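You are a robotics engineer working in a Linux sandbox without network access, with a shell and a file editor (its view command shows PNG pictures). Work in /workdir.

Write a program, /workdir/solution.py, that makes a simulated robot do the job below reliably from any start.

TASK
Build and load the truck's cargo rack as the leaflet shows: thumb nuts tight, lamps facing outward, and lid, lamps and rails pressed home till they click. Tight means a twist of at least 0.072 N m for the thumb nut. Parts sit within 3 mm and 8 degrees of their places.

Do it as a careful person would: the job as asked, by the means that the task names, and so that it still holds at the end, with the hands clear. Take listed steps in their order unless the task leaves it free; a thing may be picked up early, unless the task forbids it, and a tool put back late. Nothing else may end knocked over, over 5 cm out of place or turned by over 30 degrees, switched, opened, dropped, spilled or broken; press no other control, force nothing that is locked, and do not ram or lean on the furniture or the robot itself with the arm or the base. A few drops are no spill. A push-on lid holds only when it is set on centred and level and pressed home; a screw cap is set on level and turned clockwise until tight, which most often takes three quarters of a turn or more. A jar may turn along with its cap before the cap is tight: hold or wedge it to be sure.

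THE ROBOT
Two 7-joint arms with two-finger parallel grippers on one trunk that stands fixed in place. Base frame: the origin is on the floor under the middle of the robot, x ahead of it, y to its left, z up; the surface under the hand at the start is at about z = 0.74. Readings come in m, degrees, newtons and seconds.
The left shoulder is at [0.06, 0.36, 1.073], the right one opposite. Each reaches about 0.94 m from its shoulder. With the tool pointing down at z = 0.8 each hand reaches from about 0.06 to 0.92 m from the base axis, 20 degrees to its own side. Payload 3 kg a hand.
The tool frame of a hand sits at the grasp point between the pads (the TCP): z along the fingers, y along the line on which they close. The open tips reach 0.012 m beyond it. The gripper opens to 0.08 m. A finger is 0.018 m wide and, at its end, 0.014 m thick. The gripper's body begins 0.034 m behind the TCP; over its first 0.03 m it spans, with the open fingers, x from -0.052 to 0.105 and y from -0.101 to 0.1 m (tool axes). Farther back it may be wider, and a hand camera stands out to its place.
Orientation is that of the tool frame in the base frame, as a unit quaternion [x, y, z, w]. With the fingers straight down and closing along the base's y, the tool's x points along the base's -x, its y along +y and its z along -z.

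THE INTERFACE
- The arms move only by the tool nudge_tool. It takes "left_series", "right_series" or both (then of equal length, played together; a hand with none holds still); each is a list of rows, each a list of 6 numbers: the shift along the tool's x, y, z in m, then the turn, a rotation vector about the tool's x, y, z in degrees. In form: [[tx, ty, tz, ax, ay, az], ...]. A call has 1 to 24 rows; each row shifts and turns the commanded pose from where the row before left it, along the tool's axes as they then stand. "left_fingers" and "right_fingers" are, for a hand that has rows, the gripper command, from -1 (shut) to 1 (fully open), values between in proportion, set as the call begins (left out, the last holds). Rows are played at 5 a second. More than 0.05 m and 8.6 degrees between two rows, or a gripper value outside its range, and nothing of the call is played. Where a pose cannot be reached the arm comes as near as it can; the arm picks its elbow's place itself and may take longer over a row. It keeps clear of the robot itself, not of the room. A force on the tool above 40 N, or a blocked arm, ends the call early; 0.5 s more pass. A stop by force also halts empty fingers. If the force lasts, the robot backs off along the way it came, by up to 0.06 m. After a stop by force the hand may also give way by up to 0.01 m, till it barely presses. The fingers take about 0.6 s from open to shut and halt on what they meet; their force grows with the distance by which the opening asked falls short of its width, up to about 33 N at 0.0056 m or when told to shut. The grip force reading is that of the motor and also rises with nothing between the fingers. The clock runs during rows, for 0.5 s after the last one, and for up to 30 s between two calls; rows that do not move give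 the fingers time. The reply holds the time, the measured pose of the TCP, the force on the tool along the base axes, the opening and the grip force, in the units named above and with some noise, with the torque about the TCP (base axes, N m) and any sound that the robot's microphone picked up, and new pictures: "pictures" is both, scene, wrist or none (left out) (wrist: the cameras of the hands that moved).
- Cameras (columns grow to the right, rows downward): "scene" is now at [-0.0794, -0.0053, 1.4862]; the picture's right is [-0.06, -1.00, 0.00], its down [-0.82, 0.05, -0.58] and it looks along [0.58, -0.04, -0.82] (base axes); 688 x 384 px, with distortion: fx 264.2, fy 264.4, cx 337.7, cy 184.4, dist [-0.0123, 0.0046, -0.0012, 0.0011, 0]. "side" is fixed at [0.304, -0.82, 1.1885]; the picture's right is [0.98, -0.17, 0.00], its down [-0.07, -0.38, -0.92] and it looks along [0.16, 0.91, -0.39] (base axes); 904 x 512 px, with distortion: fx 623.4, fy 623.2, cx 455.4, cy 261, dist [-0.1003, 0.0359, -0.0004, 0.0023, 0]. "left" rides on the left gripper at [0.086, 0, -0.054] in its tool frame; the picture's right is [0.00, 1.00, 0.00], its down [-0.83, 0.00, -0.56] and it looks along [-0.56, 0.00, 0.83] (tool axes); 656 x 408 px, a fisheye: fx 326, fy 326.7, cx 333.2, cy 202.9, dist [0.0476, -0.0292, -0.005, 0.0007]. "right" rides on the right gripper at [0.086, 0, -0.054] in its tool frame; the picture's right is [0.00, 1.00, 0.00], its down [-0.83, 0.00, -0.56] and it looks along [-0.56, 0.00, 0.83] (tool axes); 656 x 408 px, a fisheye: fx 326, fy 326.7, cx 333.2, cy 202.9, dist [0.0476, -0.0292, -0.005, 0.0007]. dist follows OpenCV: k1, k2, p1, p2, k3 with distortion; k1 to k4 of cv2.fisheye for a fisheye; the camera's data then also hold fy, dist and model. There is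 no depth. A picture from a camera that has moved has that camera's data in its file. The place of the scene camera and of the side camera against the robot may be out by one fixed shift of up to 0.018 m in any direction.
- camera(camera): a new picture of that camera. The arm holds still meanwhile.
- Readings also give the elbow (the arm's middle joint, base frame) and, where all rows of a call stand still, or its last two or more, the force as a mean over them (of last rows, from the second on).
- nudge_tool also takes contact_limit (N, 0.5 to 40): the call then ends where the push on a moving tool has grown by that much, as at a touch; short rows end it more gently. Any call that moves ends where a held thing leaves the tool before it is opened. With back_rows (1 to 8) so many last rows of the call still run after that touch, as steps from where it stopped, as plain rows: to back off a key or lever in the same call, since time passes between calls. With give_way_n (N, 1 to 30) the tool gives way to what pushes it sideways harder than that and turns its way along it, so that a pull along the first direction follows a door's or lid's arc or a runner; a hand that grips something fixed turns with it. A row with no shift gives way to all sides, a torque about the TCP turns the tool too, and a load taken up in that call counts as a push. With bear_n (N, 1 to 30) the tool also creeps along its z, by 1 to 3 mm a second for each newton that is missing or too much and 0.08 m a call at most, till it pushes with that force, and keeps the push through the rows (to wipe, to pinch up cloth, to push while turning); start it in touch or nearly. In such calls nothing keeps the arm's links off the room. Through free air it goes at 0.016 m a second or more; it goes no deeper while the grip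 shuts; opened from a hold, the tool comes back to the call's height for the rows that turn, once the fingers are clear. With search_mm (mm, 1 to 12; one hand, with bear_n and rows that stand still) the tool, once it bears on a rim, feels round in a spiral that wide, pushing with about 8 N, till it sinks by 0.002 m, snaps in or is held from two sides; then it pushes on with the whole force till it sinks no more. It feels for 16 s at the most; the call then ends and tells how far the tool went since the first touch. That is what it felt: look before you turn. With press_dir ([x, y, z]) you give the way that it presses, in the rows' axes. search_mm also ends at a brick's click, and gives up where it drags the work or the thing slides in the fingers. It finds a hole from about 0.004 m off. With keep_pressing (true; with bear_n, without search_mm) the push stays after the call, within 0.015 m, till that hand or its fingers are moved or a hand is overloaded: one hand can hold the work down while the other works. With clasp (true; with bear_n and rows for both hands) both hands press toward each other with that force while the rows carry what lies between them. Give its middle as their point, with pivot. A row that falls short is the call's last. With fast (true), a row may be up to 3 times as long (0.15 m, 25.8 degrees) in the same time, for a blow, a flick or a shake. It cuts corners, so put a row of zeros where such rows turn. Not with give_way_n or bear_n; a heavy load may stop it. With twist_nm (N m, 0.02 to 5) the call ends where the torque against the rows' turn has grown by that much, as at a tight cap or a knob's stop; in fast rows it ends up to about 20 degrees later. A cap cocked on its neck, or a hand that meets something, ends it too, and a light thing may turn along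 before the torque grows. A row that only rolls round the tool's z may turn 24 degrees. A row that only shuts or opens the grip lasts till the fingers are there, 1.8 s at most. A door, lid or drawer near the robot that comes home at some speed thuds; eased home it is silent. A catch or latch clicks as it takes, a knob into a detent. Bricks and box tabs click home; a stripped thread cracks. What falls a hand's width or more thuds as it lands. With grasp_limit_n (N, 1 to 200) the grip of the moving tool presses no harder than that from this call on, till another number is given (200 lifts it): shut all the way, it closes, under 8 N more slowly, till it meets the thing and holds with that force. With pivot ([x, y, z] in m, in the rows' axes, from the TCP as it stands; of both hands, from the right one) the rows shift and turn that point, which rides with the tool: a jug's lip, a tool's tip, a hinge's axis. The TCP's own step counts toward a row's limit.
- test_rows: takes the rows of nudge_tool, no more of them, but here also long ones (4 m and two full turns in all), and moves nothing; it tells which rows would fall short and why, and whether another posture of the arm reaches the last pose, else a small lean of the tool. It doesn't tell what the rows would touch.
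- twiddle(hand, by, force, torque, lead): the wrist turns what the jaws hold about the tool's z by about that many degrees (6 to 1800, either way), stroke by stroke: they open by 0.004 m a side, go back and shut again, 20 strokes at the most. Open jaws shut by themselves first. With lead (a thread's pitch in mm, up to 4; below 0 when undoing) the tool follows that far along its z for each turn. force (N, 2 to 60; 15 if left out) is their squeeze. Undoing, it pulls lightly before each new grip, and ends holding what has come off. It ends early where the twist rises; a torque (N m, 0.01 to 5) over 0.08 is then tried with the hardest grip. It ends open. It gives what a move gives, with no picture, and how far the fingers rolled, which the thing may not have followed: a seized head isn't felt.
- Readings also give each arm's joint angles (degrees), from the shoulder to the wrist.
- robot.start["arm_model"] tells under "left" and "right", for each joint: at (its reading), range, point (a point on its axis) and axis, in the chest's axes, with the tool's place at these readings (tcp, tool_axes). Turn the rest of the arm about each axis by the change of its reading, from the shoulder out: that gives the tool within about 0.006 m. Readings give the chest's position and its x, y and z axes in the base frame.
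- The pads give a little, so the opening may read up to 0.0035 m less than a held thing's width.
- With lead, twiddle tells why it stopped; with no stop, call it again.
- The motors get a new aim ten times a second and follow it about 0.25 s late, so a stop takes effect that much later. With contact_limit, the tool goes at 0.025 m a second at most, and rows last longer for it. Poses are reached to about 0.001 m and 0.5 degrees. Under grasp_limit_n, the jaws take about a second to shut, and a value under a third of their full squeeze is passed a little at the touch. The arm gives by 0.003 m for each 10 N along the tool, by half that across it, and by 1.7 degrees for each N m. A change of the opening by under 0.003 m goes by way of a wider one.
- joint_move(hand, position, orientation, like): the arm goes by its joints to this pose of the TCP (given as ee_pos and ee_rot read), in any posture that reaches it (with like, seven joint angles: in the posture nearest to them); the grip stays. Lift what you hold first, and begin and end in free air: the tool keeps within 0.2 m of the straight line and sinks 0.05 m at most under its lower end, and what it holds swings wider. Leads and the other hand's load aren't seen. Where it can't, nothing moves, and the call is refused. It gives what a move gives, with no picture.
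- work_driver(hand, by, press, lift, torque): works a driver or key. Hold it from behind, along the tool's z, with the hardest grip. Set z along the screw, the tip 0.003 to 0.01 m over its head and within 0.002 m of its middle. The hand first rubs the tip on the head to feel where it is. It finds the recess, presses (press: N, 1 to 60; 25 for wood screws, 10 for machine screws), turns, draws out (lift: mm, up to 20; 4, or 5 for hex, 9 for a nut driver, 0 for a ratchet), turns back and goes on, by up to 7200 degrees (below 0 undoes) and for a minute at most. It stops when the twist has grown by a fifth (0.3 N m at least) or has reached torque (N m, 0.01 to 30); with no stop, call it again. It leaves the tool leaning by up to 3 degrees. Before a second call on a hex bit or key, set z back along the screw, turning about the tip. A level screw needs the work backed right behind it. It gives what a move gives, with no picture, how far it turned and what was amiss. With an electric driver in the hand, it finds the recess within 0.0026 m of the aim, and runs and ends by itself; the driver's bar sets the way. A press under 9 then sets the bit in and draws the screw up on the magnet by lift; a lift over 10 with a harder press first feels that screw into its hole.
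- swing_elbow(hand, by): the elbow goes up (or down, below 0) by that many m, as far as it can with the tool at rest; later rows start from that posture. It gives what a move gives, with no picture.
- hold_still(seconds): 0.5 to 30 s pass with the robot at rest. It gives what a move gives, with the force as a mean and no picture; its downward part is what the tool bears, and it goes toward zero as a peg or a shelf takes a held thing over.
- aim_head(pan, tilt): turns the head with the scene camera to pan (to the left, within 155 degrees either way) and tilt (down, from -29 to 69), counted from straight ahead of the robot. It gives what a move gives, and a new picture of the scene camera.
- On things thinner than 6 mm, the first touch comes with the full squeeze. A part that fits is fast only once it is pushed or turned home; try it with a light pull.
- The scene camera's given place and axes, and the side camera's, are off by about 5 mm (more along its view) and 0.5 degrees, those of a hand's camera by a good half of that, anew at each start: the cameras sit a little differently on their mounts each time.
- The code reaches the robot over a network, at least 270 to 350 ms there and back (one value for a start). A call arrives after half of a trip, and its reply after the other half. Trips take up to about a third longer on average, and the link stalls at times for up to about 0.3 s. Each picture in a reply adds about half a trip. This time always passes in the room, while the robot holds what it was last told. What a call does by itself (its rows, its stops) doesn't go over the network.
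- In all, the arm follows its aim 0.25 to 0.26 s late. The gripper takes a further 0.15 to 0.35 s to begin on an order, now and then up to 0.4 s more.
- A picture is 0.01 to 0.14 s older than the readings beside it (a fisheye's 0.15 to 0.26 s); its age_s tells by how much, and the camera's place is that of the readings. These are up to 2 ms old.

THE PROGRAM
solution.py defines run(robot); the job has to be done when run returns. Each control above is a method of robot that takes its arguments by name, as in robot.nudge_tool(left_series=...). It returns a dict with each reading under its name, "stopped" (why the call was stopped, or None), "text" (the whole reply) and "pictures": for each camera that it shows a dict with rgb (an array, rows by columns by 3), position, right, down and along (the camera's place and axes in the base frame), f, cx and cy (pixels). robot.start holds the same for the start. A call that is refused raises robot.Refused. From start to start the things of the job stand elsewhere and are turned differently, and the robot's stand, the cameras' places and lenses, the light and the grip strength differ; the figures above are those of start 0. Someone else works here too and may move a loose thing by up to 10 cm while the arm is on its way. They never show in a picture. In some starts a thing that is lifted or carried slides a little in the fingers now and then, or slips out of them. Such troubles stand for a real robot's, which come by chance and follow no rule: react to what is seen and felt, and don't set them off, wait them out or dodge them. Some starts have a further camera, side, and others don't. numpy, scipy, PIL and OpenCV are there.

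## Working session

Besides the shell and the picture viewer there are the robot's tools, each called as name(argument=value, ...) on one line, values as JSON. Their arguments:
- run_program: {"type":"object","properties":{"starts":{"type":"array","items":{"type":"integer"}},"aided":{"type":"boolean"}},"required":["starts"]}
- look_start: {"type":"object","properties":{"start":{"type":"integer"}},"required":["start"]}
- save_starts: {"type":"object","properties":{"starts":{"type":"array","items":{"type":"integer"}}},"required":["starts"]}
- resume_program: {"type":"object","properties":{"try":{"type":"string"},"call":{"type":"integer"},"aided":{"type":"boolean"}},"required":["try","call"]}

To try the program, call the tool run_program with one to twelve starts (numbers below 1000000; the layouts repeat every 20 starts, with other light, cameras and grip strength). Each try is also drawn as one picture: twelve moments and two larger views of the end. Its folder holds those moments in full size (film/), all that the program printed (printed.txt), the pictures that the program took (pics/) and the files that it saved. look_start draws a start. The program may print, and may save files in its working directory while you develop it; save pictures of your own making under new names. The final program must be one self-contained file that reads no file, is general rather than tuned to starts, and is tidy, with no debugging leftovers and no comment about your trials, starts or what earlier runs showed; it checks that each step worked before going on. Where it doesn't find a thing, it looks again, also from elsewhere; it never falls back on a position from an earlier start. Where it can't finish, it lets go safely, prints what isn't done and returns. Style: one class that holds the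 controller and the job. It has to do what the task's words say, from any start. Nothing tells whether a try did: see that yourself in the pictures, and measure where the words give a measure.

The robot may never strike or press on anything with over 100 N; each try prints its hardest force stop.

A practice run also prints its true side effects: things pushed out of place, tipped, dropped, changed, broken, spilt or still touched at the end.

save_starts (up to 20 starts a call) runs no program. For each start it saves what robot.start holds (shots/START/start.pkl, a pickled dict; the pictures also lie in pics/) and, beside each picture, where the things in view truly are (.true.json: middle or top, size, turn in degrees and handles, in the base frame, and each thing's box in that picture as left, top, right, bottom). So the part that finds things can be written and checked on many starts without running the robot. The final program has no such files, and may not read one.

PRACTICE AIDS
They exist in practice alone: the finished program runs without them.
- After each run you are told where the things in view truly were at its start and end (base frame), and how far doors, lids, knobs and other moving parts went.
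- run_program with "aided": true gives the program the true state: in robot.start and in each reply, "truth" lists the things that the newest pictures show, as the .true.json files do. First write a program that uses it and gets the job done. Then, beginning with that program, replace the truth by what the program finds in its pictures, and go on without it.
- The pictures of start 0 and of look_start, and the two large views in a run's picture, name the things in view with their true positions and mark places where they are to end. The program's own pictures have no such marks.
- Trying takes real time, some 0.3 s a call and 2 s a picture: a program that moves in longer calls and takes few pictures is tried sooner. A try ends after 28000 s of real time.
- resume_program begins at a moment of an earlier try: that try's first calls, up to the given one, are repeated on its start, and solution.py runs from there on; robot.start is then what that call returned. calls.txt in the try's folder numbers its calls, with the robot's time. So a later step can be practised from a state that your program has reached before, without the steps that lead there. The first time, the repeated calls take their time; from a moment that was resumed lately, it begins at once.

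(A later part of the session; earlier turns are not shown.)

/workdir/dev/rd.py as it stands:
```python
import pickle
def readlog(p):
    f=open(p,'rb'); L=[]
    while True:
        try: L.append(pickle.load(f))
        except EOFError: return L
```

```bash
cd /workdir/dev; cat p4.py
```

```text
# ---------------------------------------------------------------- grips and room for the hand

DOWN = frame(pitch=180)
ALL_ROUND = range(0, 180, 30)


def grips(width, at, yaws=(0,), cost=0.0, leans=(0, -15, 15, -30, 30)):
    """Ways to hold a part: the tool's pose in the part's frame, closing along y turned by a yaw."""
    return [Bag(pose=frame(np.add(at, [0, 0, 2 * bool(lean)]) * MM, yaw + half) @ DOWN @ frame(pitch=lean),
                width=width * MM, cost=cost + abs(lean) / 5)
            for yaw in yaws for half in (0, 180) for lean in leans]


def kind(name, model, paint, period, ways=(), entry=0, levels=(0,), click=False):
    """period: the turn that leaves it the same (0: round); entry: how far it goes into its place;
    levels: how high over the table it may stand, in a holder or without."""
    return Bag(name=name, model=model, paint=paint, period=period, grips=ways, entry=entry * MM,
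               levels=levels, click=click)


KINDS = {k.name: k for k in [
    kind('deck', DECK, 'grey', 360),
    kind('sand ladder', LADDER, 'orange', 180, grips(30, (0, 0, 8.5)), 23, (10, 0)),
    kind('thumb nut', NUT, 'brass', 0, grips(21.8, (0, 0, 16), ALL_ROUND, leans=[0]), 13),
    *[kind(paint + ' can', model, paint, 360, grips(16.6, (-2, 0, 39)) + grips(34.2, (0, 0, 37), (90,), 1), 10)
      for paint, model in CANS.items()],
    kind('cool box', BOX, 'teal', 180, grips(33.3, (0, 0, 25)), 5.6),
    kind('lid', LID, 'white', 180, grips(36.2, (0, 0, 19.5)), 6, click=True),
    kind('gas bottle', BOTTLE, 'yellow', 0, grips(25.2, (0, 0, 30), ALL_ROUND), 8),
    kind('extinguisher', EXTINGUISHER, 'red', 360, grips(13.8, (0, 0, 31), ALL_ROUND), 11.4),
    kind('rail', RAIL, 'black', 180, [way for x in (0, -13, 13) for way in grips(6, (x, 0, 40), cost=abs(x) / 10)],
         9.5, (5,), True),
    kind('lamp', LAMP, 'black', 360, grips(13.8, (0, 0, 28), (90,)), 9.5, (0, 6), True),
    kind('tool chest', CHEST, 'tan', 180, grips(21.8, (0, 0, 21), (90,)) + grips(44, (0, 0, 21.5), cost=1), 5.7)]}

# The leaflet's steps: what goes where on the deck (x, y, height over the table).
STEPS = [
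    *[('sand ladder', (-14, 33, z)) for z in (22, 27)],
    *[('thumb nut', (*at, 32)) for at in STUDS],
    *[(paint + ' can', (*at, TOP)) for paint, at in CAN_PLACES.items()],
    ('cool box', (*BOX_PLACE, TOP)),
    ('lid', (*BOX_PLACE, TOP + 24.3)),
    ('tool chest', (*CHEST_PLACE, TOP)),
    ('extinguisher', (*EXTINGUISHER_PLACE, TOP)),
    ('gas bottle', (*BOTTLE_PLACE, TOP)),
    *[('lamp', (*at, TOP)) for at in LAMP_PLACES],
    *[('rail', (*at, TOP)) for at in RAIL_PLACES]]


def surface(thing):
    """Points on a thing as seen from above."""
    corners = apply(thing.pose, thing.model.corners)
    low, high = corners.min(0), corners.max(0)
    eye = (low + high) / 2 + [0, 0, 3]
    grid = np.mgrid[low[0]:high[0]:4 * MM, low[1]:high[1]:4 * MM, low[2]:low[2] + 1].reshape(3, -1).T
    rays = unit(grid - eye)
    depth = cast(thing.model, apply(inv(thing.pose), eye), rays @ thing.pose[:3, :3])[1]
    met = np.isfinite(depth)
    return np.r_[corners, eye + rays[met] * depth[met, None]]


def hand_boxes(width, opening):
    """Boxes round the hand, as lowest and highest corners in the tool frame."""
    near, far = width / MM / 2, opening / MM / 2
    boxes = [[(-32, -101, -100), (32, 101, -34)], [(-52, -22, -90), (0, 22, -48)],
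             [(0, -22, -95), (106, 22, -44)], [(-55, -55, -330), (55, 55, -100)]]
    for thick, low, high in ((15, -7, 12), (19, -14, -7), (23, -21, -14), (27, -34, -21)):
        boxes += [[(-9, near, low), (9, far + thick, high)], [(-9, -far - thick, low), (9, -near, high)]]
    return np.array(boxes) * MM


def clearance(tool, boxes, points):
    local = apply(inv(tool), points)
    local = local[(abs(local[:, :2]) < 0.13).all(1) & (local[:, 2] < 0.04), None]
    gaps = np.maximum(np.maximum(boxes[:, 0] - local, local - boxes[:, 1]), 0)
    return np.sqrt((gaps ** 2).sum(2).min(initial=0.02 ** 2))


def lowest(tool, boxes):
    return tool[2, 3] + (boxes * tool[2, :3]).min(1).sum(1).min()


def tool_yaw(hand, tool):
    """The tool's heading, counted the way round that the wrist can turn, and the wrist's room to its stops."""
    out = tool[:3, 3] - 0.21 * tool[:3, 2] - hand.shoulder
    middle = np.arctan2(out[1], out[0]) / DEG - 45 * hand.side
    off = (np.arctan2(-tool[0, 1], tool[1, 1]) / DEG - middle + 180) % 360 - 180
    return middle + off, 164 - abs(off)


def stretch(hand, tool):
    """How far the wrist is from the shoulder."""
    out = tool[:3, 3] - 0.21 * tool[:3, 2] - hand.shoulder
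    level = out * [1, 1, 0]
    return norm(out - 0.088 * unit(level - (level @ tool[:3, 2]) * tool[:3, 2]))


def between(hand, start, goal, marks):
    """Poses along a straight way, with the wrist turning the way round that it can."""
    a, b = (tool_yaw(hand, pose)[0] for pose in (start, goal))
    lean = frame(yaw=-a)[:3, :3] @ start[:3, :3]
    change = Rotation.from_matrix(lean.T @ frame(yaw=-b)[:3, :3] @ goal[:3, :3]).as_rotvec()
    poses = [frame(start[:3, 3] + (goal[:3, 3] - start[:3, 3]) * s, a + (b - a) * s) for s in marks]
    for pose, s in zip(poses, marks):
        pose[:3, :3] = pose[:3, :3] @ lean @ Rotation.from_rotvec(change * s).as_matrix()
    return poses


def rows_of(poses):
    return [(untwist(inv(a) @ b) / [1, 1, 1, DEG, DEG, DEG]).tolist() for a, b in zip(poses, poses[1:])]


def eased(hand, start, goal, count=2):
    """Rows for a straight way that begins and ends gently."""
    steps = np.array(rows_of(between(hand, start, goal, np.linspace(0, 1, 11))))
    way, turn = norm(steps[:, :3], axis=1).sum(), norm(steps[:, 3:], axis=1).sum()
    count = int(np.clip(max(2.5 + way / 0.04, 2.5 + turn / 13, count), 2, 22))
    return rows_of(between(hand, start, goal, (1 - np.cos(np.linspace(0, np.pi, count + 1))) / 2))


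def roll(by, step):
    """Rows that turn the tool about its z, clockwise as seen from behind it."""
    count = int(abs(by) / step + 0.999) or 1
    return [[0, 0, 0, 0, 0, float(by / count)]] * count
```

```bash
cd /workdir/dev; cat p5.py; cat wrap.py x0.py mk.sh
```

```text
# ---------------------------------------------------------------- the job

STILL = [[0.0] * 6]
TRAVEL = 0.125
FIRM_TWIST = 0.14
TRIES = 5


class Setback(Exception):
    """A step hasn't gone as it should."""


class RackBuilder:
    def __init__(self, robot):
        self.robot = robot
        self.reading = dict(robot.start)
        self.hands = [Bag(name=name, side=side, shoulder=np.array([0.06, 0.36 * side, 1.073]), parked=False,
                          camera=Bag(pose=MOUNT), wood=np.array([130, 110, 85], np.float32))
                      for name, side in (('left', 1), ('right', -1))]
        for hand in self.hands:
            hand.aim = self.tool(hand)
        self.sounds = ''
        self.table = 0.74
        self.deck = None
        self.scene = []
        self.boards = np.zeros((0, 3))

    # ------------------------------------------------------------ moving

    def tool(self, hand):
        pose = frame(self.reading[hand.name + '_ee_pos'])
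        pose[:3, :3] = Rotation.from_quat(self.reading[hand.name + '_ee_rot']).as_matrix()
        return pose

    def width(self, hand):
        return self.reading[hand.name + '_gripper_width']

    def play(self, series, **options):
        """Plays the rows of one or both hands, and keeps track of the poses that they are told."""
        try:
            reply = self.robot.nudge_tool(**{hand.name + '_series': rows for hand, rows in series}, **options)
        except self.robot.Refused as refusal:
            raise Setback('a move was refused: %s' % refusal)
        self.reading.update(reply)
        self.sounds += str(reply.get('heard', ''))
        for hand, rows in series:
            hand.parked = False
            for row in rows:
                hand.aim = hand.aim @ twist(np.multiply(row, [1, 1, 1, DEG, DEG, DEG]))
            miss = untwist(inv(hand.aim) @ self.tool(hand))
            hand.astray = norm(miss[:3]) > 0.008 or norm(miss[3:]) > 4 * DEG
            reset = reply['stopped'] or hand.astray or 'bear_n' in options
            hand.aim = hand.aim @ twist(miss * (1 if reset else 0.25 * np.any(rows)))
        return reply

    def nudge(self, hand, rows, opening=None, **options):
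        if opening is not None:
            options[hand.name + '_fingers'] = float(np.clip(opening / 0.04 - 1, -1, 1))
        return self.play([(hand, rows)], **options)

    def move(self, hand, *goals, opening=None, look=False):
        """Goes through the goals in straight lines; with look, returns a view from the last one."""
        calls = [[]]
        for start, goal in zip([hand.aim, *goals], goals):
            rows = eased(hand, start, goal)
            if len(calls[-1]) + len(rows) > 22:
                calls.append([])
            calls[-1] += rows
        for rows in calls:
            last = look and rows is calls[-1]
            long = (norm(np.reshape(rows, (-1, 2, 3)), axis=2) > [0.048, 8.4]).any()
            reply = self.nudge(hand, rows + STILL * 2 * last, opening, fast=bool(long), pictures='wrist' if last else 'none')
            if reply['stopped'] or hand.astray:
                raise Setback(reply['stopped'] or 'the hand fell short of its goal')
        return view_of(reply, hand) if look else None

    def feel(self, hand, goal, limit):
        """Goes slowly down to the goal; tells whether the hand met that force on the way."""
        count = int(np.clip(norm(goal[:3, 3] - hand.aim[:3, 3]) / 0.005, 1, 23)) + 1
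        rows = rows_of(between(hand, hand.aim, goal, np.linspace(0, 1, count + 1)))
        return bool(self.nudge(hand, rows, contact_limit=limit)['stopped'])

    def aloft(self, tool):
        return raised(tool, max(0, self.table + TRAVEL - tool[2, 3]))

    def travel(self, hand, goal, **options):
        """Goes up, over the things and clear of the leaflets, and down to the goal."""
        start, end = self.aloft(hand.aim), self.aloft(goal)
        boxes = hand_boxes(0, 0.08)
        routes = [[start, end]] + [[start, frame((-back, 0, 0)) @ start, frame((-back, 0, 0)) @ end, end]
                                   for back in (0.06, 0.12)]
        route = max(routes, key=lambda route: min(
            clearance(pose, boxes, self.boards) for a, b in zip(route, route[1:])
            for pose in between(hand, a, b, np.linspace(0.1, 0.9, 9))))
        stops = [hand.aim, *route, goal]
        return self.move(hand, *([b for a, b in zip(stops, stops[1:]) if not np.allclose(a, b, atol=2e-3)] or [goal]), **options)

    def park(self, hand):
        if not hand.parked:
            self.travel(hand, frame((0.36, 0.48 * hand.side, 1.0)) @ DOWN)
            hand.parked = True

    # ------------------------------------------------------------ looking

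    def survey(self):
        """Pictures of the whole table from both hands, taken from above the leaflets."""
        views = []
        for x, y in ((0.52, 0.115), (0.68, 0.115), (0.36, 0.115), (0.36, -0.115), (0.52, -0.115), (0.68, -0.115)):
            ways = [(hand, hand.aim, frame((x, y + 0.215 * hand.side, 1.04)) @ DOWN @ frame(pitch=15 if x < 0.6 else 10))
                    for hand in self.hands]
            count = max(len(eased(*way)) for way in ways) + 2
            reply = self.play([(way[0], eased(*way, count) + STILL * 2) for way in ways], fast=True, pictures='wrist')
            views += [view_of(reply, hand) for hand in self.hands]
        return views

    def calibrate(self, views):
        """Finds how each camera sits on its hand, from the pads and the deck, and the table's height."""
        pairs = []
        for hand in self.hands:
            own = [view for view in views if view.hand is hand]
            mean = Bag(**{**vars(own[0]), 'image': np.mean([view.image for view in own], 0)})
            pairs.append((mean, mean.fingers[0]))
            results = []
            for shift in np.mgrid[-3:4:6, -5:6:5, -6:7:6].reshape(3, -1).T:
                hand.camera.pose = MOUNT @ frame(shift * MM)
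                results.append((fit(pairs[-1:], [(hand.camera, spread(4, 0))], [], (12, 8, 5, 3, 2)), hand.camera.pose))
            hand.camera.pose = max(results, key=lambda result: result[0])[1]
        self.deck = discover(KINDS['deck'], 1, views, [], self.table)[0]
        fit(pairs * 3 + [(view, self.deck) for view in views],
            [(self.deck, spread((10, 10, 3), (0, 0, 5)))] + [(hand.camera, spread(4, 0.4)) for hand in self.hands],
            [], (8, 6, 4, 3, 2, 2))
        self.table = self.deck.pose[2, 3]
        self.scene = [self.deck]

    def take_stock(self):
        """Surveys the table, and finds anew each loose part that isn't where it was."""
        views = self.survey()
        if self.deck is None:
            self.calibrate(views)
            self.boards = leaflets(views, self.table)
        else:
            self.follow_deck(best_views(views, self.deck, 4), wide=True)
        for part in [t for t in self.scene[1:] if t.place is None]:
            score = settle(part, [part.pose], best_views(views, part, 4), self.scene, spread((2, 2, 0), (0, 0, 5)), 5)
            note('known', part.kind.name, score)
            if score < 0.3:
                self.scene = [t for t in self.scene if t is not part]
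        for name, sort in list(KINDS.items())[1:]:
            count = sum(step[0] == name for step in STEPS) - sum(t.kind is sort for t in self.scene)
            for part in discover(sort, count, views, self.scene, self.table)[:count] if count else []:
                height = min(sort.levels, key=lambda z: abs(self.table + z * MM - part.pose[2, 3]))
                part.pose = raised(part.pose, self.table + height * MM - part.pose[2, 3])
                note('found', name, part.merit, part.pose[:3, 3], heading(part.pose))
                self.scene.append(part)

    def follow_deck(self, views, wide=False):
        """The deck stands loose: measures where it is now, and moves what is on it along."""
        deck, before = self.deck, self.deck.pose
        pairs, limits = [(view, deck) for view in views], spread((2, 2, 0.1), (0.02, 0.02, 1))
        results = [(fit(pairs, [(deck, limits)], self.scene, (8, 5, 3, 2, 2)), deck.pose)]
        if wide or results[0][0] < 0.42:
            for x, y, yaw in np.mgrid[-6:7:6, -6:7:6, -4:5:4].reshape(3, -1).T:
                deck.pose = before @ frame((x * MM, y * MM, 0), yaw)
                results.append((fit(pairs, [(deck, 3 * limits)], self.scene, (14, 10, 6, 3, 2)), deck.pose))
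        share, deck.pose = max(results, key=lambda result: result[0])
        note('deck', share, untwist(inv(before) @ deck.pose) / spread(1, 1))
        if share < 0.3:
            deck.pose = before
            raise Setback('the deck is not where it was')
        for part in self.scene[1:]:
            if part.place is not None:
                part.pose = deck.pose @ part.place

    def sight(self, part, view):
        """Measures where a loose part stands from close by."""
        before, turn = part.pose, bool(part.kind.period)
        limits = spread((3, 3, 0), (0, 0, 8 * turn))
        score = settle(part, [before], [view], self.scene, limits, 8)
        if score < 0.45:
            starts = [before @ frame((x * MM, y * MM, 0), yaw * turn)
                      for x, y, yaw in np.mgrid[-5:6:5, -5:6:5, -12:13:12].reshape(3, -1).T]
            score = settle(part, [part.pose] + starts, [view], self.scene, limits, 8)
        note('look', score, untwist(inv(before) @ part.pose) / spread(1, 1))
        if score < 0.3:
            part.pose = before
            raise Setback('the %s is not where it was' % part.kind.name)

    def sight_held(self, part, view):
        """Measures how a part sits between the pads."""
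        before = part.pose
        score = settle(part, [before], [view], self.scene, spread((0.4, 0.4, 0.2), (0.2, 0.2, 0.5 * bool(part.kind.period))), 4)
        note('held', score, untwist(part.pose @ inv(before)) / spread(1, 1))

    # ------------------------------------------------------------ planning

    def effort(self, hand, tool, boxes, points):
        """What speaks against a pose of a hand; infinite where it won't do."""
        yaw, room = tool_yaw(hand, tool)
        reach = stretch(hand, tool)
        if room < 12 or reach > 0.712 or lowest(tool, boxes) < self.table + MM:
            return np.inf
        gap = clearance(tool, boxes, points) / MM
        return (max(0, 10 - gap) ** 2 / 10 + 30 * (gap < 0.3) + max(0, reach - 0.66) * 100
                + ((164 - room) / 120) ** 2 + max(0, -tool[1, 3] * hand.side) * 5)

    def plan(self, part, goal):
        """The best hand, grip and way round to bring a part to a pose."""
        points = np.concatenate([self.boards] + [surface(t) for t in self.scene if t is not part])
        turns = np.arange(0, 360, part.kind.period or 30)
        options = [Bag(cost=np.inf)]
        for hand in self.hands:
            for grip in part.kind.grips:
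                pick = self.effort(hand, part.pose @ grip.pose, hand_boxes(grip.width, grip.width + 10 * MM), points)
                if pick + grip.cost < min(option.cost for option in options):
                    boxes = hand_boxes(grip.width, grip.width + 4 * MM)
                    options += [Bag(hand=hand, grip=grip, turn=turn, cost=pick + grip.cost + hand.parked * 0.5
                                    + self.effort(hand, goal @ frame(yaw=turn) @ grip.pose, boxes, points))
                                for turn in turns]
        return min(options, key=lambda option: option.cost)

    # ------------------------------------------------------------ handling

    def pick(self, part, way):
        hand, grip = way.hand, way.grip
        for other in self.hands:
            if other is not hand:
                self.park(other)
        self.sight(part, self.travel(hand, self.aloft(part.pose @ grip.pose), opening=grip.width + 10 * MM, look=True))
        tool = part.pose @ grip.pose
        self.move(hand, raised(tool, max(self.table + 0.068 - tool[2, 3], 0.01)))
        if self.feel(hand, tool, 3) and self.tool(hand)[2, 3] > tool[2, 3] + 2 * MM:
            raise Setback('the fingers met something above the %s' % part.kind.name)
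        self.nudge(hand, STILL * 2, 0)
        slip = inv(self.tool(hand)) @ tool
        note('grip', (self.width(hand) - grip.width) / MM, untwist(slip) / spread(1, 1))
        if abs(self.width(hand) + 0.7 * MM - grip.width) > 2.5 * MM:
            raise Setback('the fingers did not get the %s' % part.kind.name)
        part.home, part.grip = part.pose, grip
        part.pose, part.hand = frame(slip[:3, 3] * [1, 0, 1]) @ inv(grip.pose), hand

    def holds(self, part):
        return abs(self.width(part.hand) + 0.7 * MM - part.grip.width) < 3 * MM

    def push(self, hand, force, rows, **options):
        return self.nudge(hand, STILL * rows, bear_n=force, press_dir=(-hand.aim[2, :3]).tolist(), **options)

    def insert(self, part, place):
        """Brings a held part down into its place on the deck, and presses it home if it is to click."""
        hand, entry = part.hand, part.kind.entry - 5 * MM * (abs(place[2, 3] - 0.027) < MM)

        def seat():
            return self.deck.pose @ place @ inv(part.pose)

        def height():
            note('at', untwist(inv(seat()) @ self.tool(hand)) / spread(1, 1), self.sounds)
            if not self.holds(part):
                raise Setback('the %s has left the fingers' % part.kind.name)
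            return self.tool(hand)[2, 3] - seat()[2, 3]

        view = self.travel(hand, raised(seat(), entry + 0.012), look=True)
        height()
        self.follow_deck([view])
        self.sight_held(part, view)
        self.move(hand, raised(seat(), entry + 0.003))
        self.sounds = ''
        self.feel(hand, raised(seat(), -0.003), 5)
        if height() > entry - 2.5 * MM and not self.sounds:
            self.push(hand, 8, 2, search_mm=4)
        if part.kind.click:
            for force in (18, 26):
                if height() > 1.5 * MM or 'snap' not in self.sounds:
                    self.push(hand, force, 10)
            if 'snap' not in self.sounds:
                raise Setback('the %s did not click' % part.kind.name)
        if height() > max(entry - 4 * MM, 2.5 * MM):
            raise Setback('the %s did not go in' % part.kind.name)

    def screw(self, hand, axis, width):
        """Turns a nut down its stud stroke by stroke, then tightens it with a measured twist."""
        self.nudge(hand, STILL * 2, width + 7 * MM)
        yaw, room = tool_yaw(hand, hand.aim)
        boxes = hand_boxes(0, 0.08)

        def sweep(way):
            turns = np.arange(0, 300, 12) * way
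            poses = [frame(axis, yaw + turn) @ DOWN for turn in turns]
            free = [tool_yaw(hand, pose)[1] > 30 and clearance(pose, boxes, self.boards) > 6 * MM for pose in poses[1:]]
            return yaw + turns[(free + [False]).index(False)]

        first, last = sweep(1), sweep(-1)
        note('sweep', yaw, first, last)
        self.move(hand, frame(axis, yaw) @ DOWN)
        rolled, self.sounds = 0, ''
        while rolled < 3600 and first - last > 20:
            self.nudge(hand, STILL + roll(tool_yaw(hand, hand.aim)[0] - first, 24), width + 7 * MM)
            self.nudge(hand, STILL * 2, 0)
            if abs(self.width(hand) - width) > 3 * MM:
                raise Setback('the nut is not on its stud')
            self.nudge(hand, [[0, 0, (first - last) / 360 * 0.8 * MM, 0, 0, 0]])
            stopped = self.nudge(hand, roll(first - last, 20), twist_nm=0.1)['stopped']
            rolled += first - tool_yaw(hand, hand.aim)[0]
            if stopped and all(self.nudge(hand, roll(24, 2), twist_nm=FIRM_TWIST)['stopped'] for _ in range(2)):
                note('screwed', rolled, self.sounds)
                if 'crack' in self.sounds:
                    raise Setback('the thread cracked')
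                return
        raise Setback('the nut does not tighten')

    def install(self, name, at):
        """One step of the leaflet."""
        place = frame(np.array(at) * MM)
        choices = [(part, self.plan(part, self.deck.pose @ place))
                   for part in self.scene if part.kind.name == name and part.place is None]
        if not choices:
            raise Setback('no %s is in sight' % name)
        part, way = min(choices, key=lambda choice: choice[1].cost)
        if way.cost == np.inf:
            raise Setback('the %s is out of reach' % name)
        hand, place = way.hand, place @ frame(yaw=way.turn)
        note('PART', name, hand.name, way.cost, part.pose[:3, 3], untwist(inv(DOWN) @ way.grip.pose)[3:] / DEG)
        self.pick(part, way)
        self.insert(part, place)
        axis = apply(self.tool(hand) @ part.pose, [0, 0, 0.016])
        part.pose, part.place, part.hand = self.deck.pose @ place, place, None
        try:
            if name == 'thumb nut':
                self.screw(hand, axis, way.grip.width)
            self.nudge(hand, STILL * 2, way.grip.width + 4 * MM)
            view = self.move(hand, self.aloft(hand.aim), look=True)
            self.follow_deck([view], wide=name == 'thumb nut')
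            before = part.pose
            score = settle(part, [part.pose], [view], self.scene, spread((0.5, 0.5, 3), (0.1, 0.1, 2)), 6)
            note('check', score, untwist(inv(before) @ part.pose) / spread(1, 1))
            part.pose = before
        except Setback:
            part.place = None
            raise

    def withdraw(self):
        """Sets down what a hand still holds where it came from, lets go, and lifts the hands."""
        for hand in self.hands:
            for part in [t for t in self.scene if t.hand is hand]:
                try:
                    if self.holds(part):
                        self.travel(hand, raised(part.home @ inv(part.pose), 0.015))
                        self.feel(hand, raised(part.home @ inv(part.pose), -0.002), 3)
                finally:
                    part.pose, part.hand = part.home, None
            if not hand.parked:
                self.nudge(hand, STILL * 2, self.width(hand) + 5 * MM)
                self.park(hand)

    def build(self, steps=STEPS):
        self.take_stock()
        for name, at in steps:
            for attempt in range(TRIES):
                try:
                    if attempt:
                        self.withdraw()
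                        self.take_stock()
                    self.install(name, at)
                    break
                except Setback as setback:
                    print('%s: %s' % (name, setback))
                    note('SETBACK', name, setback)
                    if attempt: break
        self.withdraw()


def run(robot):
    RackBuilder(robot).build()


# ======== dev wrapper
import pickle, time, traceback, os
LOG = []; LINES = []; JOB = [None]; T0 = time.time()
def fmt(a):
    if isinstance(a, (float, np.floating)): return '%.4g' % a
    if isinstance(a, np.ndarray): return '[' + ' '.join('%.3g' % x if abs(x) > 0.095 or x == 0 else '%.2f' % x for x in a.ravel()) + ']'
    return str(a)
def note(*a):
    LINES.append('      ## ' + ' '.join(fmt(x) for x in a)); open('trace.txt', 'a').write(LINES[-1] + '\n')
def state():
    j = JOB[0]
    return dict(mounts={h.name: h.camera.pose for h in j.hands}, table=j.table,
                scene=[(t.kind.name, t.pose, t.hand.name if t.hand else None, t.place) for t in j.scene])
class Spy:
    def __init__(s, robot): s.r = robot; s.start = robot.start; s.Refused = robot.Refused; s.n = 0; s.f = open('log.pkl', 'wb')
    def __getattr__(s, name):
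        def call(**kw):
            st = state(); s.n += 1
            o = getattr(s.r, name)(**kw)
            hs = [h for h in ('left', 'right') if h + '_series' in kw or kw.get('hand') == h]; h = hs[0] if hs else 'left'
            known = set(s.start) | {'stopped', 'left_mean force', 'right_mean force'}
            extra = [l.replace('the force on the tool changed by as much as was asked; the commanded pose now lies on the row\'s line, as far along as the tool got', 'CONTACT') for l in o['text'].split('\n') if l.split(':')[0] not in known and 'joints allow' not in l]
            opt = {k: (len(v) if 'series' in k else np.round(v, 2).tolist() if not isinstance(v, (str, bool)) else v) for k, v in kw.items() if v is not False and not (k == 'pictures' and v == 'none')}
            line = '%d t%.0f/%.0f %s %s' % (s.n, o.get('time', 0), time.time() - T0, name[:5], ' '.join('%s=%s' % (k.replace('_series', '').replace('left_', '').replace('right_', '')[:7], v) for k, v in opt.items()))
            if h + '_ee_pos' in o:
                line += ' -> %s F%s M%s w%.1f q3,7=%s' % (np.round(np.array(o[h + '_ee_pos']) * 1000, 1).tolist(), o.get(h + '_mean force', o[h + '_ft_force']), o[h + '_moment'], o[h + '_gripper_width'] * 1000, [round(o[h + '_joint angles'][k]) for k in (2, 6)])
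            open('trace.txt', 'a').write(line.replace(', ', ',') + (' | ' + ' | '.join(extra) if extra else '') + '\n')
            pics = {c: {**p, 'rgb': cv2.imencode('.png', p['rgb'])[1]} for c, p in o['pictures'].items()}
            pickle.dump((s.n, name, kw, {**o, 'pictures': pics}, st), s.f); s.f.flush()
            return o
        return call
def run(robot):
    spy = Spy(robot); job = JOB[0] = RackBuilder(spy)
    try:
        DEV(job, robot)
    except Exception:
        print(traceback.format_exc()[-700:])
    pickle.dump((spy.n + 1, 'end', {}, {'pictures': {}}, state()), spy.f); spy.f.close()
def DEV(job, robot):
    job.build()
#!/bin/bash
# mk.sh [devfile]: build solution.py; with a dev file, add the logging wrapper
cd /workdir/dev
if [ -n "$1" ]; then cat p1.py p2.py p3.py p4.py p5.py wrap.py $1 > ../solution.py; else cat p1.py p2.py p3.py p4.py p5.py > ../solution.py; fi
python3 -m py_compile ../solution.py && wc -l ../solution.py
```

```bash
cd /workdir/dev; cat sm.py lg.py dv.py ev.py; ls ../runs; ls ../runs/012_start24
```

```text
"""one line per part from trace.txt"""
import sys,re,glob
def nums(s): return [float(x) for x in re.findall(r'-?\d+\.?\d*(?:e-?\d+)?',s)]
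def v(a,idx): return ','.join('%.1f'%a[i] for i in idx)
for run in sys.argv[1:]:
    f=glob.glob('/workdir/runs/%s/trace.txt'%run)[0]; out=['== '+run]; n=0; sb=0
    for l in open(f):
        l=l.strip()
        if not l.startswith('##'):
            n=int(l.split()[0])
            if 'search_' in l: out[-1]+=' SEARCH'+(re.search(r'first touch: (\[.*?\])',l) or [0,''])[1].replace(' ','')
            if 'thud' in l: out[-1]+=' THUD'
            continue
        k,*r=l[3:].split(' ',1); r=r[0] if r else ''; a=nums(r)
        if k=='PART':
            m=re.match(r'(.*) (left|right) (\S+)',r); out.append('%3d %-6s %s c%.0f'%(n+1,m[1].split()[-1][:6] if 'can' not in m[1] else m[1][:5],m[2][0],float(m[3]))+(' lean' if abs(a[-2])+abs(a[-3])>1 else ''))
        elif k=='look': out[-1]+=' L%.2f'%a[0]+('(%s)'%v(a,(1,2,6)) if max(abs(a[1]),abs(a[2]),abs(a[6])/3)>1.2 else '')
        elif k=='grip': out[-1]+=' G%.1f(%s)'%(a[0],v(a,(1,2,3)))
        elif k=='deck': out[-1]+=' D%.2f'%a[0]+('(%s)'%v(a,(1,2,6)) if max(abs(a[1]),abs(a[2]),abs(a[6])*2)>1.2 else '')
        elif k=='held': out[-1]+=' H%.2f(%s)'%(a[0],v(a,(1,3,5)))
        elif k=='at':
            if ' H' in out[-1]:
                s=' @%s%s'%(v(a,(0,1,2)),'*'*r.count('snap'))
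                if not out[-1].endswith(s): out[-1]+=s
        elif k=='check': out[-1]+=' C%.2f'%a[0]+('(%s)'%v(a,(1,2,3,6)) if max(abs(a[1]),abs(a[2]),abs(a[3]),abs(a[6])/2)>1.5 else '')
        elif k=='screwed': out[-1]+=' S'+r
        elif k=='SETBACK':
            out[-1]+=' !!%d %s'%(n,r[:70]); sb+=1
            if sb>5: break
        elif k=='found' and n>6: out[-1]+=' [found %s]'%r
        elif k in('known','found','sweep'): pass
        else: out[-1]+=' %s:%s'%(k,r[:100])
    print('\n'.join(out))
"""read dev logs back into views and scenes"""
from dv import *
from rd import readlog
def tl(o,h):
    p=frame(o[h+'_ee_pos']); p[:3,:3]=Rotation.from_quat(o[h+'_ee_rot']).as_matrix(); return p
class Log:
    def __init__(s,run):
        s.L=readlog(glob.glob('/workdir/runs/%s/log.pkl'%run)[0]); s.by={l[0]:l for l in s.L}
        s.H={h:mkhand(h) for h in('left','right')}
        for h in s.H: s.H[h].camera.pose=s.L[-1][4]['mounts'][h]
    def view(s,n,h=None):
        o=s.by[n][3]; h=h or list(o['pictures'])[0]
        p=o['pictures'][h]; p={**p,'rgb':cv2.imdecode(p['rgb'],1)}
        v=view_of({**o,'pictures':{h:p}},s.H[h]); v.rgb=p['rgb']; v.o=o; v.n=n; return v
    def scene(s,n):
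        n=min(k for k in s.by if k>=n)
        return [Bag(kind=KINDS[k],model=KINDS[k].model,pose=p,hand=s.H.get(h),place=(pl+[None])[0]) for k,p,h,*pl in s.by[n][4]['scene']]
    def pics(s): return [l[0] for l in s.L if l[3]['pictures']]
"""dev helpers"""
import pickle,glob,sys,time
for f in ('p1','p2','p3','p4','p5'):
    try: exec(open('/workdir/dev/%s.py'%f).read())
    except FileNotFoundError: pass
from geo import save,sheet,label,gam
np.set_printoptions(precision=2,suppress=True,linewidth=200)
def mkhand(n): return Bag(name=n,camera=Bag(pose=MOUNT.copy()),wood=np.array([130,110,85.],np.float32))
def load(s,tags=('survey',)):
    f=glob.glob('/workdir/runs/00[67]_start%d/log.pkl'%s)[0]
    log,truth=pickle.load(open(f,'rb')); H={h:mkhand(h) for h in('left','right')}; V=[]
    for t,o in log:
        for h,p in o['pictures'].items():
            if t in tags:
                v=view_of(o,H[h]); v.rgb=p['rgb']; v.tag=t; v.o=o; V.append(v)
    return H,V,truth
STARTS=[0,1,2,3,105,106,108,112,113,115,117,119]
def overlay(v,things,centre=None,half=None,size=400,g=0.75,scene=(),step=None):
    C=eye_pose(v); P=[]
    for t in things:
        G=seen_pose(v,t); X,_=outline(t.model,inv(G)[:3,3],step or (half/22 if half else 0.002)); c=apply(G,X)
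        P.append(c[trace(v,[*things,*scene],unit(c))[1]>norm(c,axis=1)-0.0008])
    c=np.concatenate(P) if P else np.zeros((0,3))
    if half is None:
        k=size/656; im=cv2.resize(gam(v.rgb,g),None,fx=k,fy=k,interpolation=cv2.INTER_CUBIC); uv=(pixels(v,c)+.5)*k-.5
    else:
        o=apply(seen_pose(v,things[0]),things[0].model.middle) if centre is None else apply(inv(C),centre)
        a=unit(o); up=C[2,:3]; r=unit(np.cross(a,up)); d=np.cross(a,r)
        s=(np.arange(size)-size/2+.5)*2*half/size
        m=pixels(v,o+s[None,:,None]*r+s[:,None,None]*d).astype(np.float32)
        im=gam(cv2.remap(v.rgb,m[...,0],m[...,1],cv2.INTER_CUBIC),g)
        q=c*(norm(o)/(c@a))[:,None]; uv=np.c_[q@r,q@d]*size/2/half+size/2-.5
    for u in uv:
        if np.all(abs(u)<5000): cv2.circle(im,(int(u[0]*16),int(u[1]*16)),10,(0,255,0),-1,cv2.LINE_AA,4)
    return im

MODELS={'cargo rack deck':DECK,'sand ladder':LADDER,'red jerry can':CANS['red'],'green jerry can':CANS['green'],'blue jerry can':CANS['blue'],'model cool box':BOX,'model gas bottle':BOTTLE,'model fire extinguisher':EXTINGUISHER,'model tool chest':CHEST,'thumb nut':NUT,'cool box lid':LID,'model spot lamp':LAMP}
def from_truth(t): return Bag(name=t['name'],model=MODELS[t['name']],pose=frame((*t['centre'][:2],t['foot_top_z'][0]),t['yaw']),hand=None)
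"""events by truth: what moved between calls that was not in a hand"""
from lg import *
import sys
SHORT=lambda n:n.replace('model ','').replace('cargo rack ','').replace('jerry ','')
def events(run,lo=0,hi=9999):
    L=readlog(glob.glob('/workdir/runs/%s/log.pkl'%run)[0]); last={}
    for n,name,kw,o,st in L[:-1]:
        for t in o.get('truth',[]):
            if 'deck' in t['name']:
                c=np.array(t['centre'][:2])*1000; p=last.get('deck')
                if p is None or norm(c-p[0])>2.5 or abs(t['yaw']-p[1])>1.5:
                    last['deck']=(c,t['yaw'])
                    if lo<=n<=hi: print(' %d:deck%s%.0f'%(n,c,t['yaw']),end='')
    print()
if __name__=='__main__':
    for r in sys.argv[1:]: print(r); events(r)
002_start1
003_start0
004_start0
005_start0
006_start0
006_start1
006_start2
006_start3
007_start105
007_start106
007_start108
007_start112
007_start113
007_start115
007_start117
007_start119
008_start0
008_start1
008_start2
008_start3
009_start2
010_start0
011_start0
012_start24
012_start25
012_start26
012_start27
012_start28
012_start29
calls.txt
film
film.png
log.pkl
pics
printed.txt
solution.py
trace.txt
```

```bash
cd /workdir/runs; grep -n -B8 -A3 "fell short" 012_start24/trace.txt | cut -c1-260; echo ......; grep -n -B5 -A1 "fell short" 012_start26/trace.txt | cut -c1-260 | head -60
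```

```text
284-      ## at [-0.263 -0.04 0.153 0.06 -0.18 0.208] snap
285-      ## at [-0.263 -0.04 0.153 0.06 -0.18 0.208] snap
286-174 t522/940 nudge right=2 fingers=0.0 -> [392.9,72.6,797.9] F[0.12,0.13,0.59] M[0.03,0.01,0.0] w40.0 q3,7=[-27,-51]
287-175 t524/943 nudge right=6 picture=wrist -> [393.6,70.2,858.1] F[-0.21,0.01,0.38] M[-0.05,0.01,-0.01] w40.0 q3,7=[-32,-46]
288-      ## deck 0.6325 [-0.02 -0.05 -0.03 0.00 -0.00 -0.08]
289-      ## check 0.5701 [0.242 -0.06 -0.126 0.00 -0.00 0.124]
290-      ## PART tool chest right 8.038 [0.436 -0.301 0.74] [0.00 0 90]
291-176 t528/948 nudge right=13 fast=True picture=wrist fingers=-0.2 -> [440.3,-299.1,857.3] F[-0.17,0.09,0.16] M[0.0,0.01,-0.02] w32.5 q3,7=[-74,31]
292:      ## SETBACK tool chest the hand fell short of its goal
293-177 t530/949 nudge right=2 fingers=-0.06 -> [440.4,-299.0,857.3] F[0.12,0.27,0.17] M[-0.02,0.0,0.01] w37.2 q3,7=[-74,32]
294-178 t533/951 nudge right=10 -> [355.5,-481.8,999.6] F[0.2,0.2,-0.9] M[0.0,-0.02,-0.01] w37.2 q3,7=[-52,14]
295-179 t537/956 nudge left=16 right=16 fast=True picture=wrist -> [518.7,332.4,1038.3] F[0.27,0.46,-0.05] M[0.02,0.02,0.01] w37.6 q3,7=[79,-22]
......
383-219 t641/1104 nudge right=10 bear_n=18 press_d=[0.0,-0.01,1.0] -> [524.2,-148.7,782.6] F[-5.14,-1.63,14.62] M[-0.04,0.14,0.03] w12.3 q3,7=[10,45] | heard: snap
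384-      ## at [-1.1 -0.213 -0.02 -0.181 -0.368 -0.08] snap
385-      ## at [-1.1 -0.213 -0.02 -0.181 -0.368 -0.08] snap
386-220 t643/1106 nudge right=2 fingers=-0.55 -> [524.4,-148.9,782.5] F[-0.15,-0.02,0.24] M[0.0,0.02,0.02] w17.2 q3,7=[10,45] | heard: pop
387-221 t645/1108 nudge right=6 picture=wrist -> [524.8,-147.3,857.2] F[-0.08,0.05,0.13] M[0.0,0.03,-0.05] w17.2 q3,7=[14,42]
388:      ## SETBACK lamp the hand fell short of its goal
389-222 t646/1109 nudge right=2 fingers=-0.44 -> [524.7,-147.3,857.0] F[-0.15,0.27,0.04] M[0.01,-0.05,0.0] w22.2 q3,7=[14,42]
--
413-      ## deck 0.1575 [0.916 -0.389 0.691 0.03 -0.03 0.215]
414-      ## SETBACK lamp the deck is not where it was
415-      ## PART lamp left 3.585 [0.179 0.28 0.74] [-0.00 0 -90]
416-236 t724/1255 nudge right=16 fast=True -> [359.9,-479.1,1000.2] F[0.3,-0.1,-4.5] M[-0.57,-0.04,0.0] w12.9 q3,7=[-15,-13]
417-237 t727/1262 nudge left=12 fast=True picture=wrist fingers=-0.4 -> [294.0,406.1,953.2] F[0.1,0.2,-0.2] M[0.01,0.03,-0.02] w24.2 q3,7=[67,-99] | left hand out of reach, approached as far as the arm can: row 5 (row 5: joint 2, 4 at its end (1 is at the shou
418:      ## SETBACK lamp the hand fell short of its goal
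419-238 t729/1265 nudge left=2 fingers=-0.27 -> [294.2,405.9,953.2] F[-0.04,0.05,-0.02] M[0.02,-0.01,-0.02] w29.2 q3,7=[67,-99]
--
436-      ## known lamp 0.3497
437-      ## found lamp 0.2769 [0.539 -0.12 0.74] 92.53
438-      ## PART lamp left 3.075 [0.179 0.278 0.74] [-0.00 0 -90]
439-250 t798/1402 nudge right=11 fast=True -> [360.4,-479.6,998.3] F[0.3,0.7,0.3] M[0.03,-0.05,0.0] w17.4 q3,7=[-17,-12]
440-251 t801/1408 nudge left=18 fast=True picture=wrist fingers=-0.4 -> [279.4,241.0,903.8] F[-0.5,-0.4,0.2] M[-0.03,0.01,0.01] w24.3 q3,7=[82,-104] | left hand out of reach, approached as far as the arm can: row 12 (row 12: joint 2, 4 at its end (1 is at the 
441:      ## SETBACK lamp the hand fell short of its goal
442-      ## PART lamp left 2.418 [0.179 0.278 0.74] [-0.00 0 -90]
443-252 t803/1411 nudge left=7 picture=wrist fingers=-0.4 -> [279.4,240.9,903.8] F[0.0,0.1,-0.4] M[-0.01,0.03,-0.01] w24.3 q3,7=[82,-105] | left hand out of reach, approached as far as the arm can: row 1 (row 1: joint 2, 4 at its end (1 is at the shoulder); sh
444:      ## SETBACK lamp the hand fell short of its goal
445-253 t804/1412 nudge left=2 fingers=-0.27 -> [279.2,241.2,903.2] F[-0.02,-0.19,-0.03] M[0.01,0.01,0.0] w29.5 q3,7=[82,-105]
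--
458-      ## known lamp 0.2542
459-      ## found lamp 0.5522 [0.178 0.302 0.74] 89.57
460-      ## PART lamp left 6.373 [0.179 0.28 0.74] [-0.00 0 -90]
461-261 t862/1502 nudge right=11 fast=True -> [362.0,-479.4,999.2] F[0.6,0.1,-0.6] M[0.0,-0.03,0.0] w17.4 q3,7=[-16,-12]
462-262 t866/1507 nudge left=18 fast=True picture=wrist fingers=-0.4 -> [280.9,242.7,900.0] F[0.6,-0.9,-0.5] M[0.0,0.01,0.01] w24.0 q3,7=[83,-104] | left hand out of reach, approached as far as the arm can: row 12 (row 12: joint 2, 4 at its end (1 is at the sh
463:      ## SETBACK lamp the hand fell short of its goal
464-      ## PART rail left 0.2809 [0.698 -0.00 0.745] [-0.00 -0 -180]
```

```bash
cd /workdir/runs; sed -n 270,292p 012_start24/trace.txt | cut -c1-330; echo ......; sed -n 366,416p 012_start26/trace.txt | cut -c1-300
```

```text
      ## look 0.7706 [0.265 0.471 0.00 -0.00 -0.00 -0.24]
167 t504/920 nudge right=3 -> [623.4,-111.5,807.0] F[-0.3,0.1,0.3] M[0.0,0.01,0.01] w46.4 q3,7=[-39,-23]
168 t507/922 nudge right=10 contact=3 -> [624.1,-110.9,759.5] F[-0.4,0.8,-0.3] M[-0.01,0.0,0.02] w46.4 q3,7=[-35,-25]
169 t509/924 nudge right=2 fingers=-1.0 -> [625.0,-110.5,759.9] F[0.24,-0.05,-0.22] M[-0.02,0.01,-0.02] w35.0 q3,7=[-35,-25]
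      ## grip -1.2 [0.895 -0.402 0.623 0.154 -0.205 0.253]
170 t514/929 nudge right=19 fast=True picture=wrist -> [393.3,70.7,818.5] F[-0.5,0.08,-0.28] M[-0.01,0.0,0.02] w35.0 q3,7=[-28,-49]
      ## at [1.08 -1.15 -20.1 -0.133 0.02 0.185] 
      ## deck 0.5678 [-0.05 0.597 0.169 0.00 0.01 -0.03]
      ## held 0.2717 [0.462 0.00 -0.565 0.0955 -0.607 0.22]
171 t516/931 nudge right=2 -> [392.1,71.5,807.8] F[-0.3,0.1,0.4] M[-0.04,-0.02,0.01] w35.0 q3,7=[-27,-50]
172 t517/933 nudge right=3 contact=5 -> [392.4,71.9,799.1] F[0.6,0.0,0.7] M[0.01,-0.01,0.04] w35.0 q3,7=[-27,-51] | stopped in row 3 (right hand): CONTACT
      ## at [0.509 0.485 -1.14 -0.01 -0.09 0.05] 
      ## at [0.509 0.485 -1.14 -0.01 -0.09 0.05] 
173 t520/938 nudge right=10 bear_n=18 press_d=[-0.01,-0.0,1.0] -> [393.0,72.6,797.8] F[-3.29,-4.97,16.31] M[0.0,0.06,0.0] w35.0 q3,7=[-27,-51] | heard: snap
      ## at [-0.263 -0.04 0.153 0.06 -0.18 0.208] snap
      ## at [-0.263 -0.04 0.153 0.06 -0.18 0.208] snap
174 t522/940 nudge right=2 fingers=0.0 -> [392.9,72.6,797.9] F[0.12,0.13,0.59] M[0.03,0.01,0.0] w40.0 q3,7=[-27,-51]
175 t524/943 nudge right=6 picture=wrist -> [393.6,70.2,858.1] F[-0.21,0.01,0.38] M[-0.05,0.01,-0.01] w40.0 q3,7=[-32,-46]
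      ## deck 0.6325 [-0.02 -0.05 -0.03 0.00 -0.00 -0.08]
      ## check 0.5701 [0.242 -0.06 -0.126 0.00 -0.00 0.124]
      ## PART tool chest right 8.038 [0.436 -0.301 0.74] [0.00 0 90]
176 t528/948 nudge right=13 fast=True picture=wrist fingers=-0.2 -> [440.3,-299.1,857.3] F[-0.17,0.09,0.16] M[0.0,0.01,-0.02] w32.5 q3,7=[-74,31]
      ## SETBACK tool chest the hand fell short of its goal
......
      ## deck 0.6403 [-0.09 0.407 0.04 -0.00 0.00 0.275]
      ## check 0.5008 [0.07 -0.07 0.372 0.01 0.01 -0.04]
      ## PART lamp right 3.111 [0.402 -0.33 0.74] [-0.00 0 -90]
212 t623/1087 nudge right=14 fast=True picture=wrist fingers=-0.4 -> [401.0,-329.8,863.6] F[0.08,-0.14,0.42] M[0.03,-0.02,-0.03] w23.2 q3,7=[8,-118]
      ## look 0.6143 [0.403 0.637 -0.00 0.00 -0.00 -0.639]
213 t625/1088 nudge right=3 -> [402.2,-328.3,807.6] F[0.5,-0.2,-1.4] M[0.03,-0.01,-0.04] w23.2 q3,7=[7,-113]
214 t628/1089 nudge right=8 contact=3 -> [402.2,-328.8,768.5] F[-0.4,-1.1,-0.8] M[0.04,0.0,0.03] w23.2 q3,7=[1,-108]
215 t629/1090 nudge right=2 fingers=-1.0 -> [402.0,-328.7,768.6] F[-0.05,-0.03,0.15] M[0.02,-0.02,0.0] w12.3 q3,7=[1,-108]
      ## grip -1.5 [0.936 -0.02 0.461 0.256 -0.01 0.09]
216 t634/1096 nudge right=22 fast=True picture=wrist -> [524.5,-149.4,802.9] F[0.47,0.05,-0.19] M[-0.01,-0.03,-0.01] w12.3 q3,7=[11,44]
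      ## at [-1.45 -0.351 -20.4 -0.07 -0.211 -0.297] snap
      ## deck 0.51 [-0.02 -0.07 0.05 -0.00 -0.00 0.02]
      ## held 0.4915 [-0.06 -0.459 0.06 0.363 -0.09 -1.06]
217 t636/1098 nudge right=2 -> [523.3,-147.9,794.5] F[-1.7,-0.3,0.7] M[0.0,0.0,0.01] w12.3 q3,7=[11,45]
218 t638/1100 nudge right=4 contact=5 -> [524.6,-148.1,789.5] F[-0.3,0.2,-0.4] M[-0.02,0.02,0.01] w12.3 q3,7=[10,45] | stopped in row 3 (right hand): CONTACT
      ## at [-1.35 0.511 -6.91 -0.169 -0.254 -0.08] 
      ## at [-1.35 0.511 -6.91 -0.169 -0.254 -0.08] 
219 t641/1104 nudge right=10 bear_n=18 press_d=[0.0,-0.01,1.0] -> [524.2,-148.7,782.6] F[-5.14,-1.63,14.62] M[-0.04,0.14,0.03] w12.3 q3,7=[10,45] | heard: snap
      ## at [-1.1 -0.213 -0.02 -0.181 -0.368 -0.08] snap
      ## at [-1.1 -0.213 -0.02 -0.181 -0.368 -0.08] snap
220 t643/1106 nudge right=2 fingers=-0.55 -> [524.4,-148.9,782.5] F[-0.15,-0.02,0.24] M[0.0,0.02,0.02] w17.2 q3,7=[10,45] | heard: pop
221 t645/1108 nudge right=6 picture=wrist -> [524.8,-147.3,857.2] F[-0.08,0.05,0.13] M[0.0,0.03,-0.05] w17.2 q3,7=[14,42]
      ## SETBACK lamp the hand fell short of its goal
222 t646/1109 nudge right=2 fingers=-0.44 -> [524.7,-147.3,857.0] F[-0.15,0.27,0.04] M[0.01,-0.05,0.0] w22.2 q3,7=[14,42]
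223 t650/1112 nudge right=14 fast=True -> [359.9,-480.5,999.1] F[0.3,-0.4,0.4] M[0.02,-0.03,0.01] w22.2 q3,7=[-10,-16]
224 t654/1119 nudge left=16 right=16 fast=True picture=wrist -> [520.1,331.8,1041.4] F[-0.13,0.11,0.12] M[-0.02,0.03,0.03] w37.1 q3,7=[18,2]
225 t657/1124 nudge left=10 right=10 fast=True picture=wrist -> [681.5,332.1,1040.8] F[0.16,-0.1,-0.01] M[0.04,-0.02,0.01] w37.1 q3,7=[17,6]
226 t662/1129 nudge left=14 right=14 fast=True picture=wrist -> [359.6,329.6,1038.7] F[-0.36,0.12,-0.16] M[0.0,0.02,0.02] w37.1 q3,7=[16,-3]
227 t665/1135 nudge left=12 right=12 fast=True picture=wrist -> [359.2,100.3,1040.2] F[0.02,-0.17,0.06] M[-0.01,0.03,0.01] w37.1 q3,7=[36,22]
228 t668/1142 nudge left=10 right=10 fast=True picture=wrist -> [518.8,100.7,1039.5] F[0.14,-0.15,-0.05] M[0.04,-0.01,-0.02] w37.1 q3,7=[35,28]
229 t672/1150 nudge left=10 right=10 fast=True picture=wrist -> [680.6,100.5,1040.0] F[0.0,0.31,-0.16] M[-0.02,0.02,0.03] w37.1 q3,7=[31,30]
      ## deck 0.5236 [0.789 0.46 -0.01 -0.00 0.00 0.182]
      ## known rail 0.5044
      ## known rail 0.4835
      ## known lamp 0.5002
      ## known lamp 0.5147
      ## known lamp 0.3472
      ## PART lamp right 9.249 [0.523 -0.149 0.754] [-0.00 0 -90]
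230 t700/1197 nudge left=14 fast=True -> [361.0,480.0,999.4] F[-0.3,0.4,0.1] M[-0.01,0.03,0.02] w37.1 q3,7=[7,-26]
231 t704/1201 nudge right=11 fast=True picture=wrist fingers=-0.4 -> [524.1,-149.5,864.5] F[0.09,0.1,-0.12] M[0.01,0.0,0.03] w23.9 q3,7=[6,40]
      ## look 0.4531 [-0.244 -1.04 0.00 0.00 -0.00 0.05]
232 t706/1203 nudge right=3 -> [523.1,-149.7,807.8] F[0.1,0.4,0.0] M[0.01,-0.01,-0.01] w23.9 q3,7=[5,41]
233 t708/1205 nudge right=6 contact=3 -> [521.9,-149.0,781.3] F[-0.5,-0.5,0.2] M[0.02,-0.01,-0.01] w23.9 q3,7=[5,42]
234 t709/1207 nudge right=2 fingers=-1.0 -> [521.7,-148.6,781.4] F[-0.36,0.58,0.16] M[-0.06,0.04,0.08] w12.2 q3,7=[5,42] | heard: snap
      ## grip -1.6 [-0.206 -0.352 -0.659 -0.09 -0.228 0.426]
235 t713/1217 nudge right=12 picture=wrist -> [522.1,-151.5,804.9] F[-0.03,-0.57,-1.46] M[-0.19,0.08,-0.03] w12.9 q3,7=[5,38]
      ## at [0.129 -2.18 -23.5 -0.267 0.146 0.02] snappopsnap
      ## deck 0.1575 [0.916 -0.389 0.691 0.03 -0.03 0.215]
      ## SETBACK lamp the deck is not where it was
      ## PART lamp left 3.585 [0.179 0.28 0.74] [-0.00 0 -90]
236 t724/1255 nudge right=16 fast=True -> [359.9,-479.1,1000.2] F[0.3,-0.1,-4.5] M[-0.57,-0.04,0.0] w12.9 q3,7=[-15,-13]
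```

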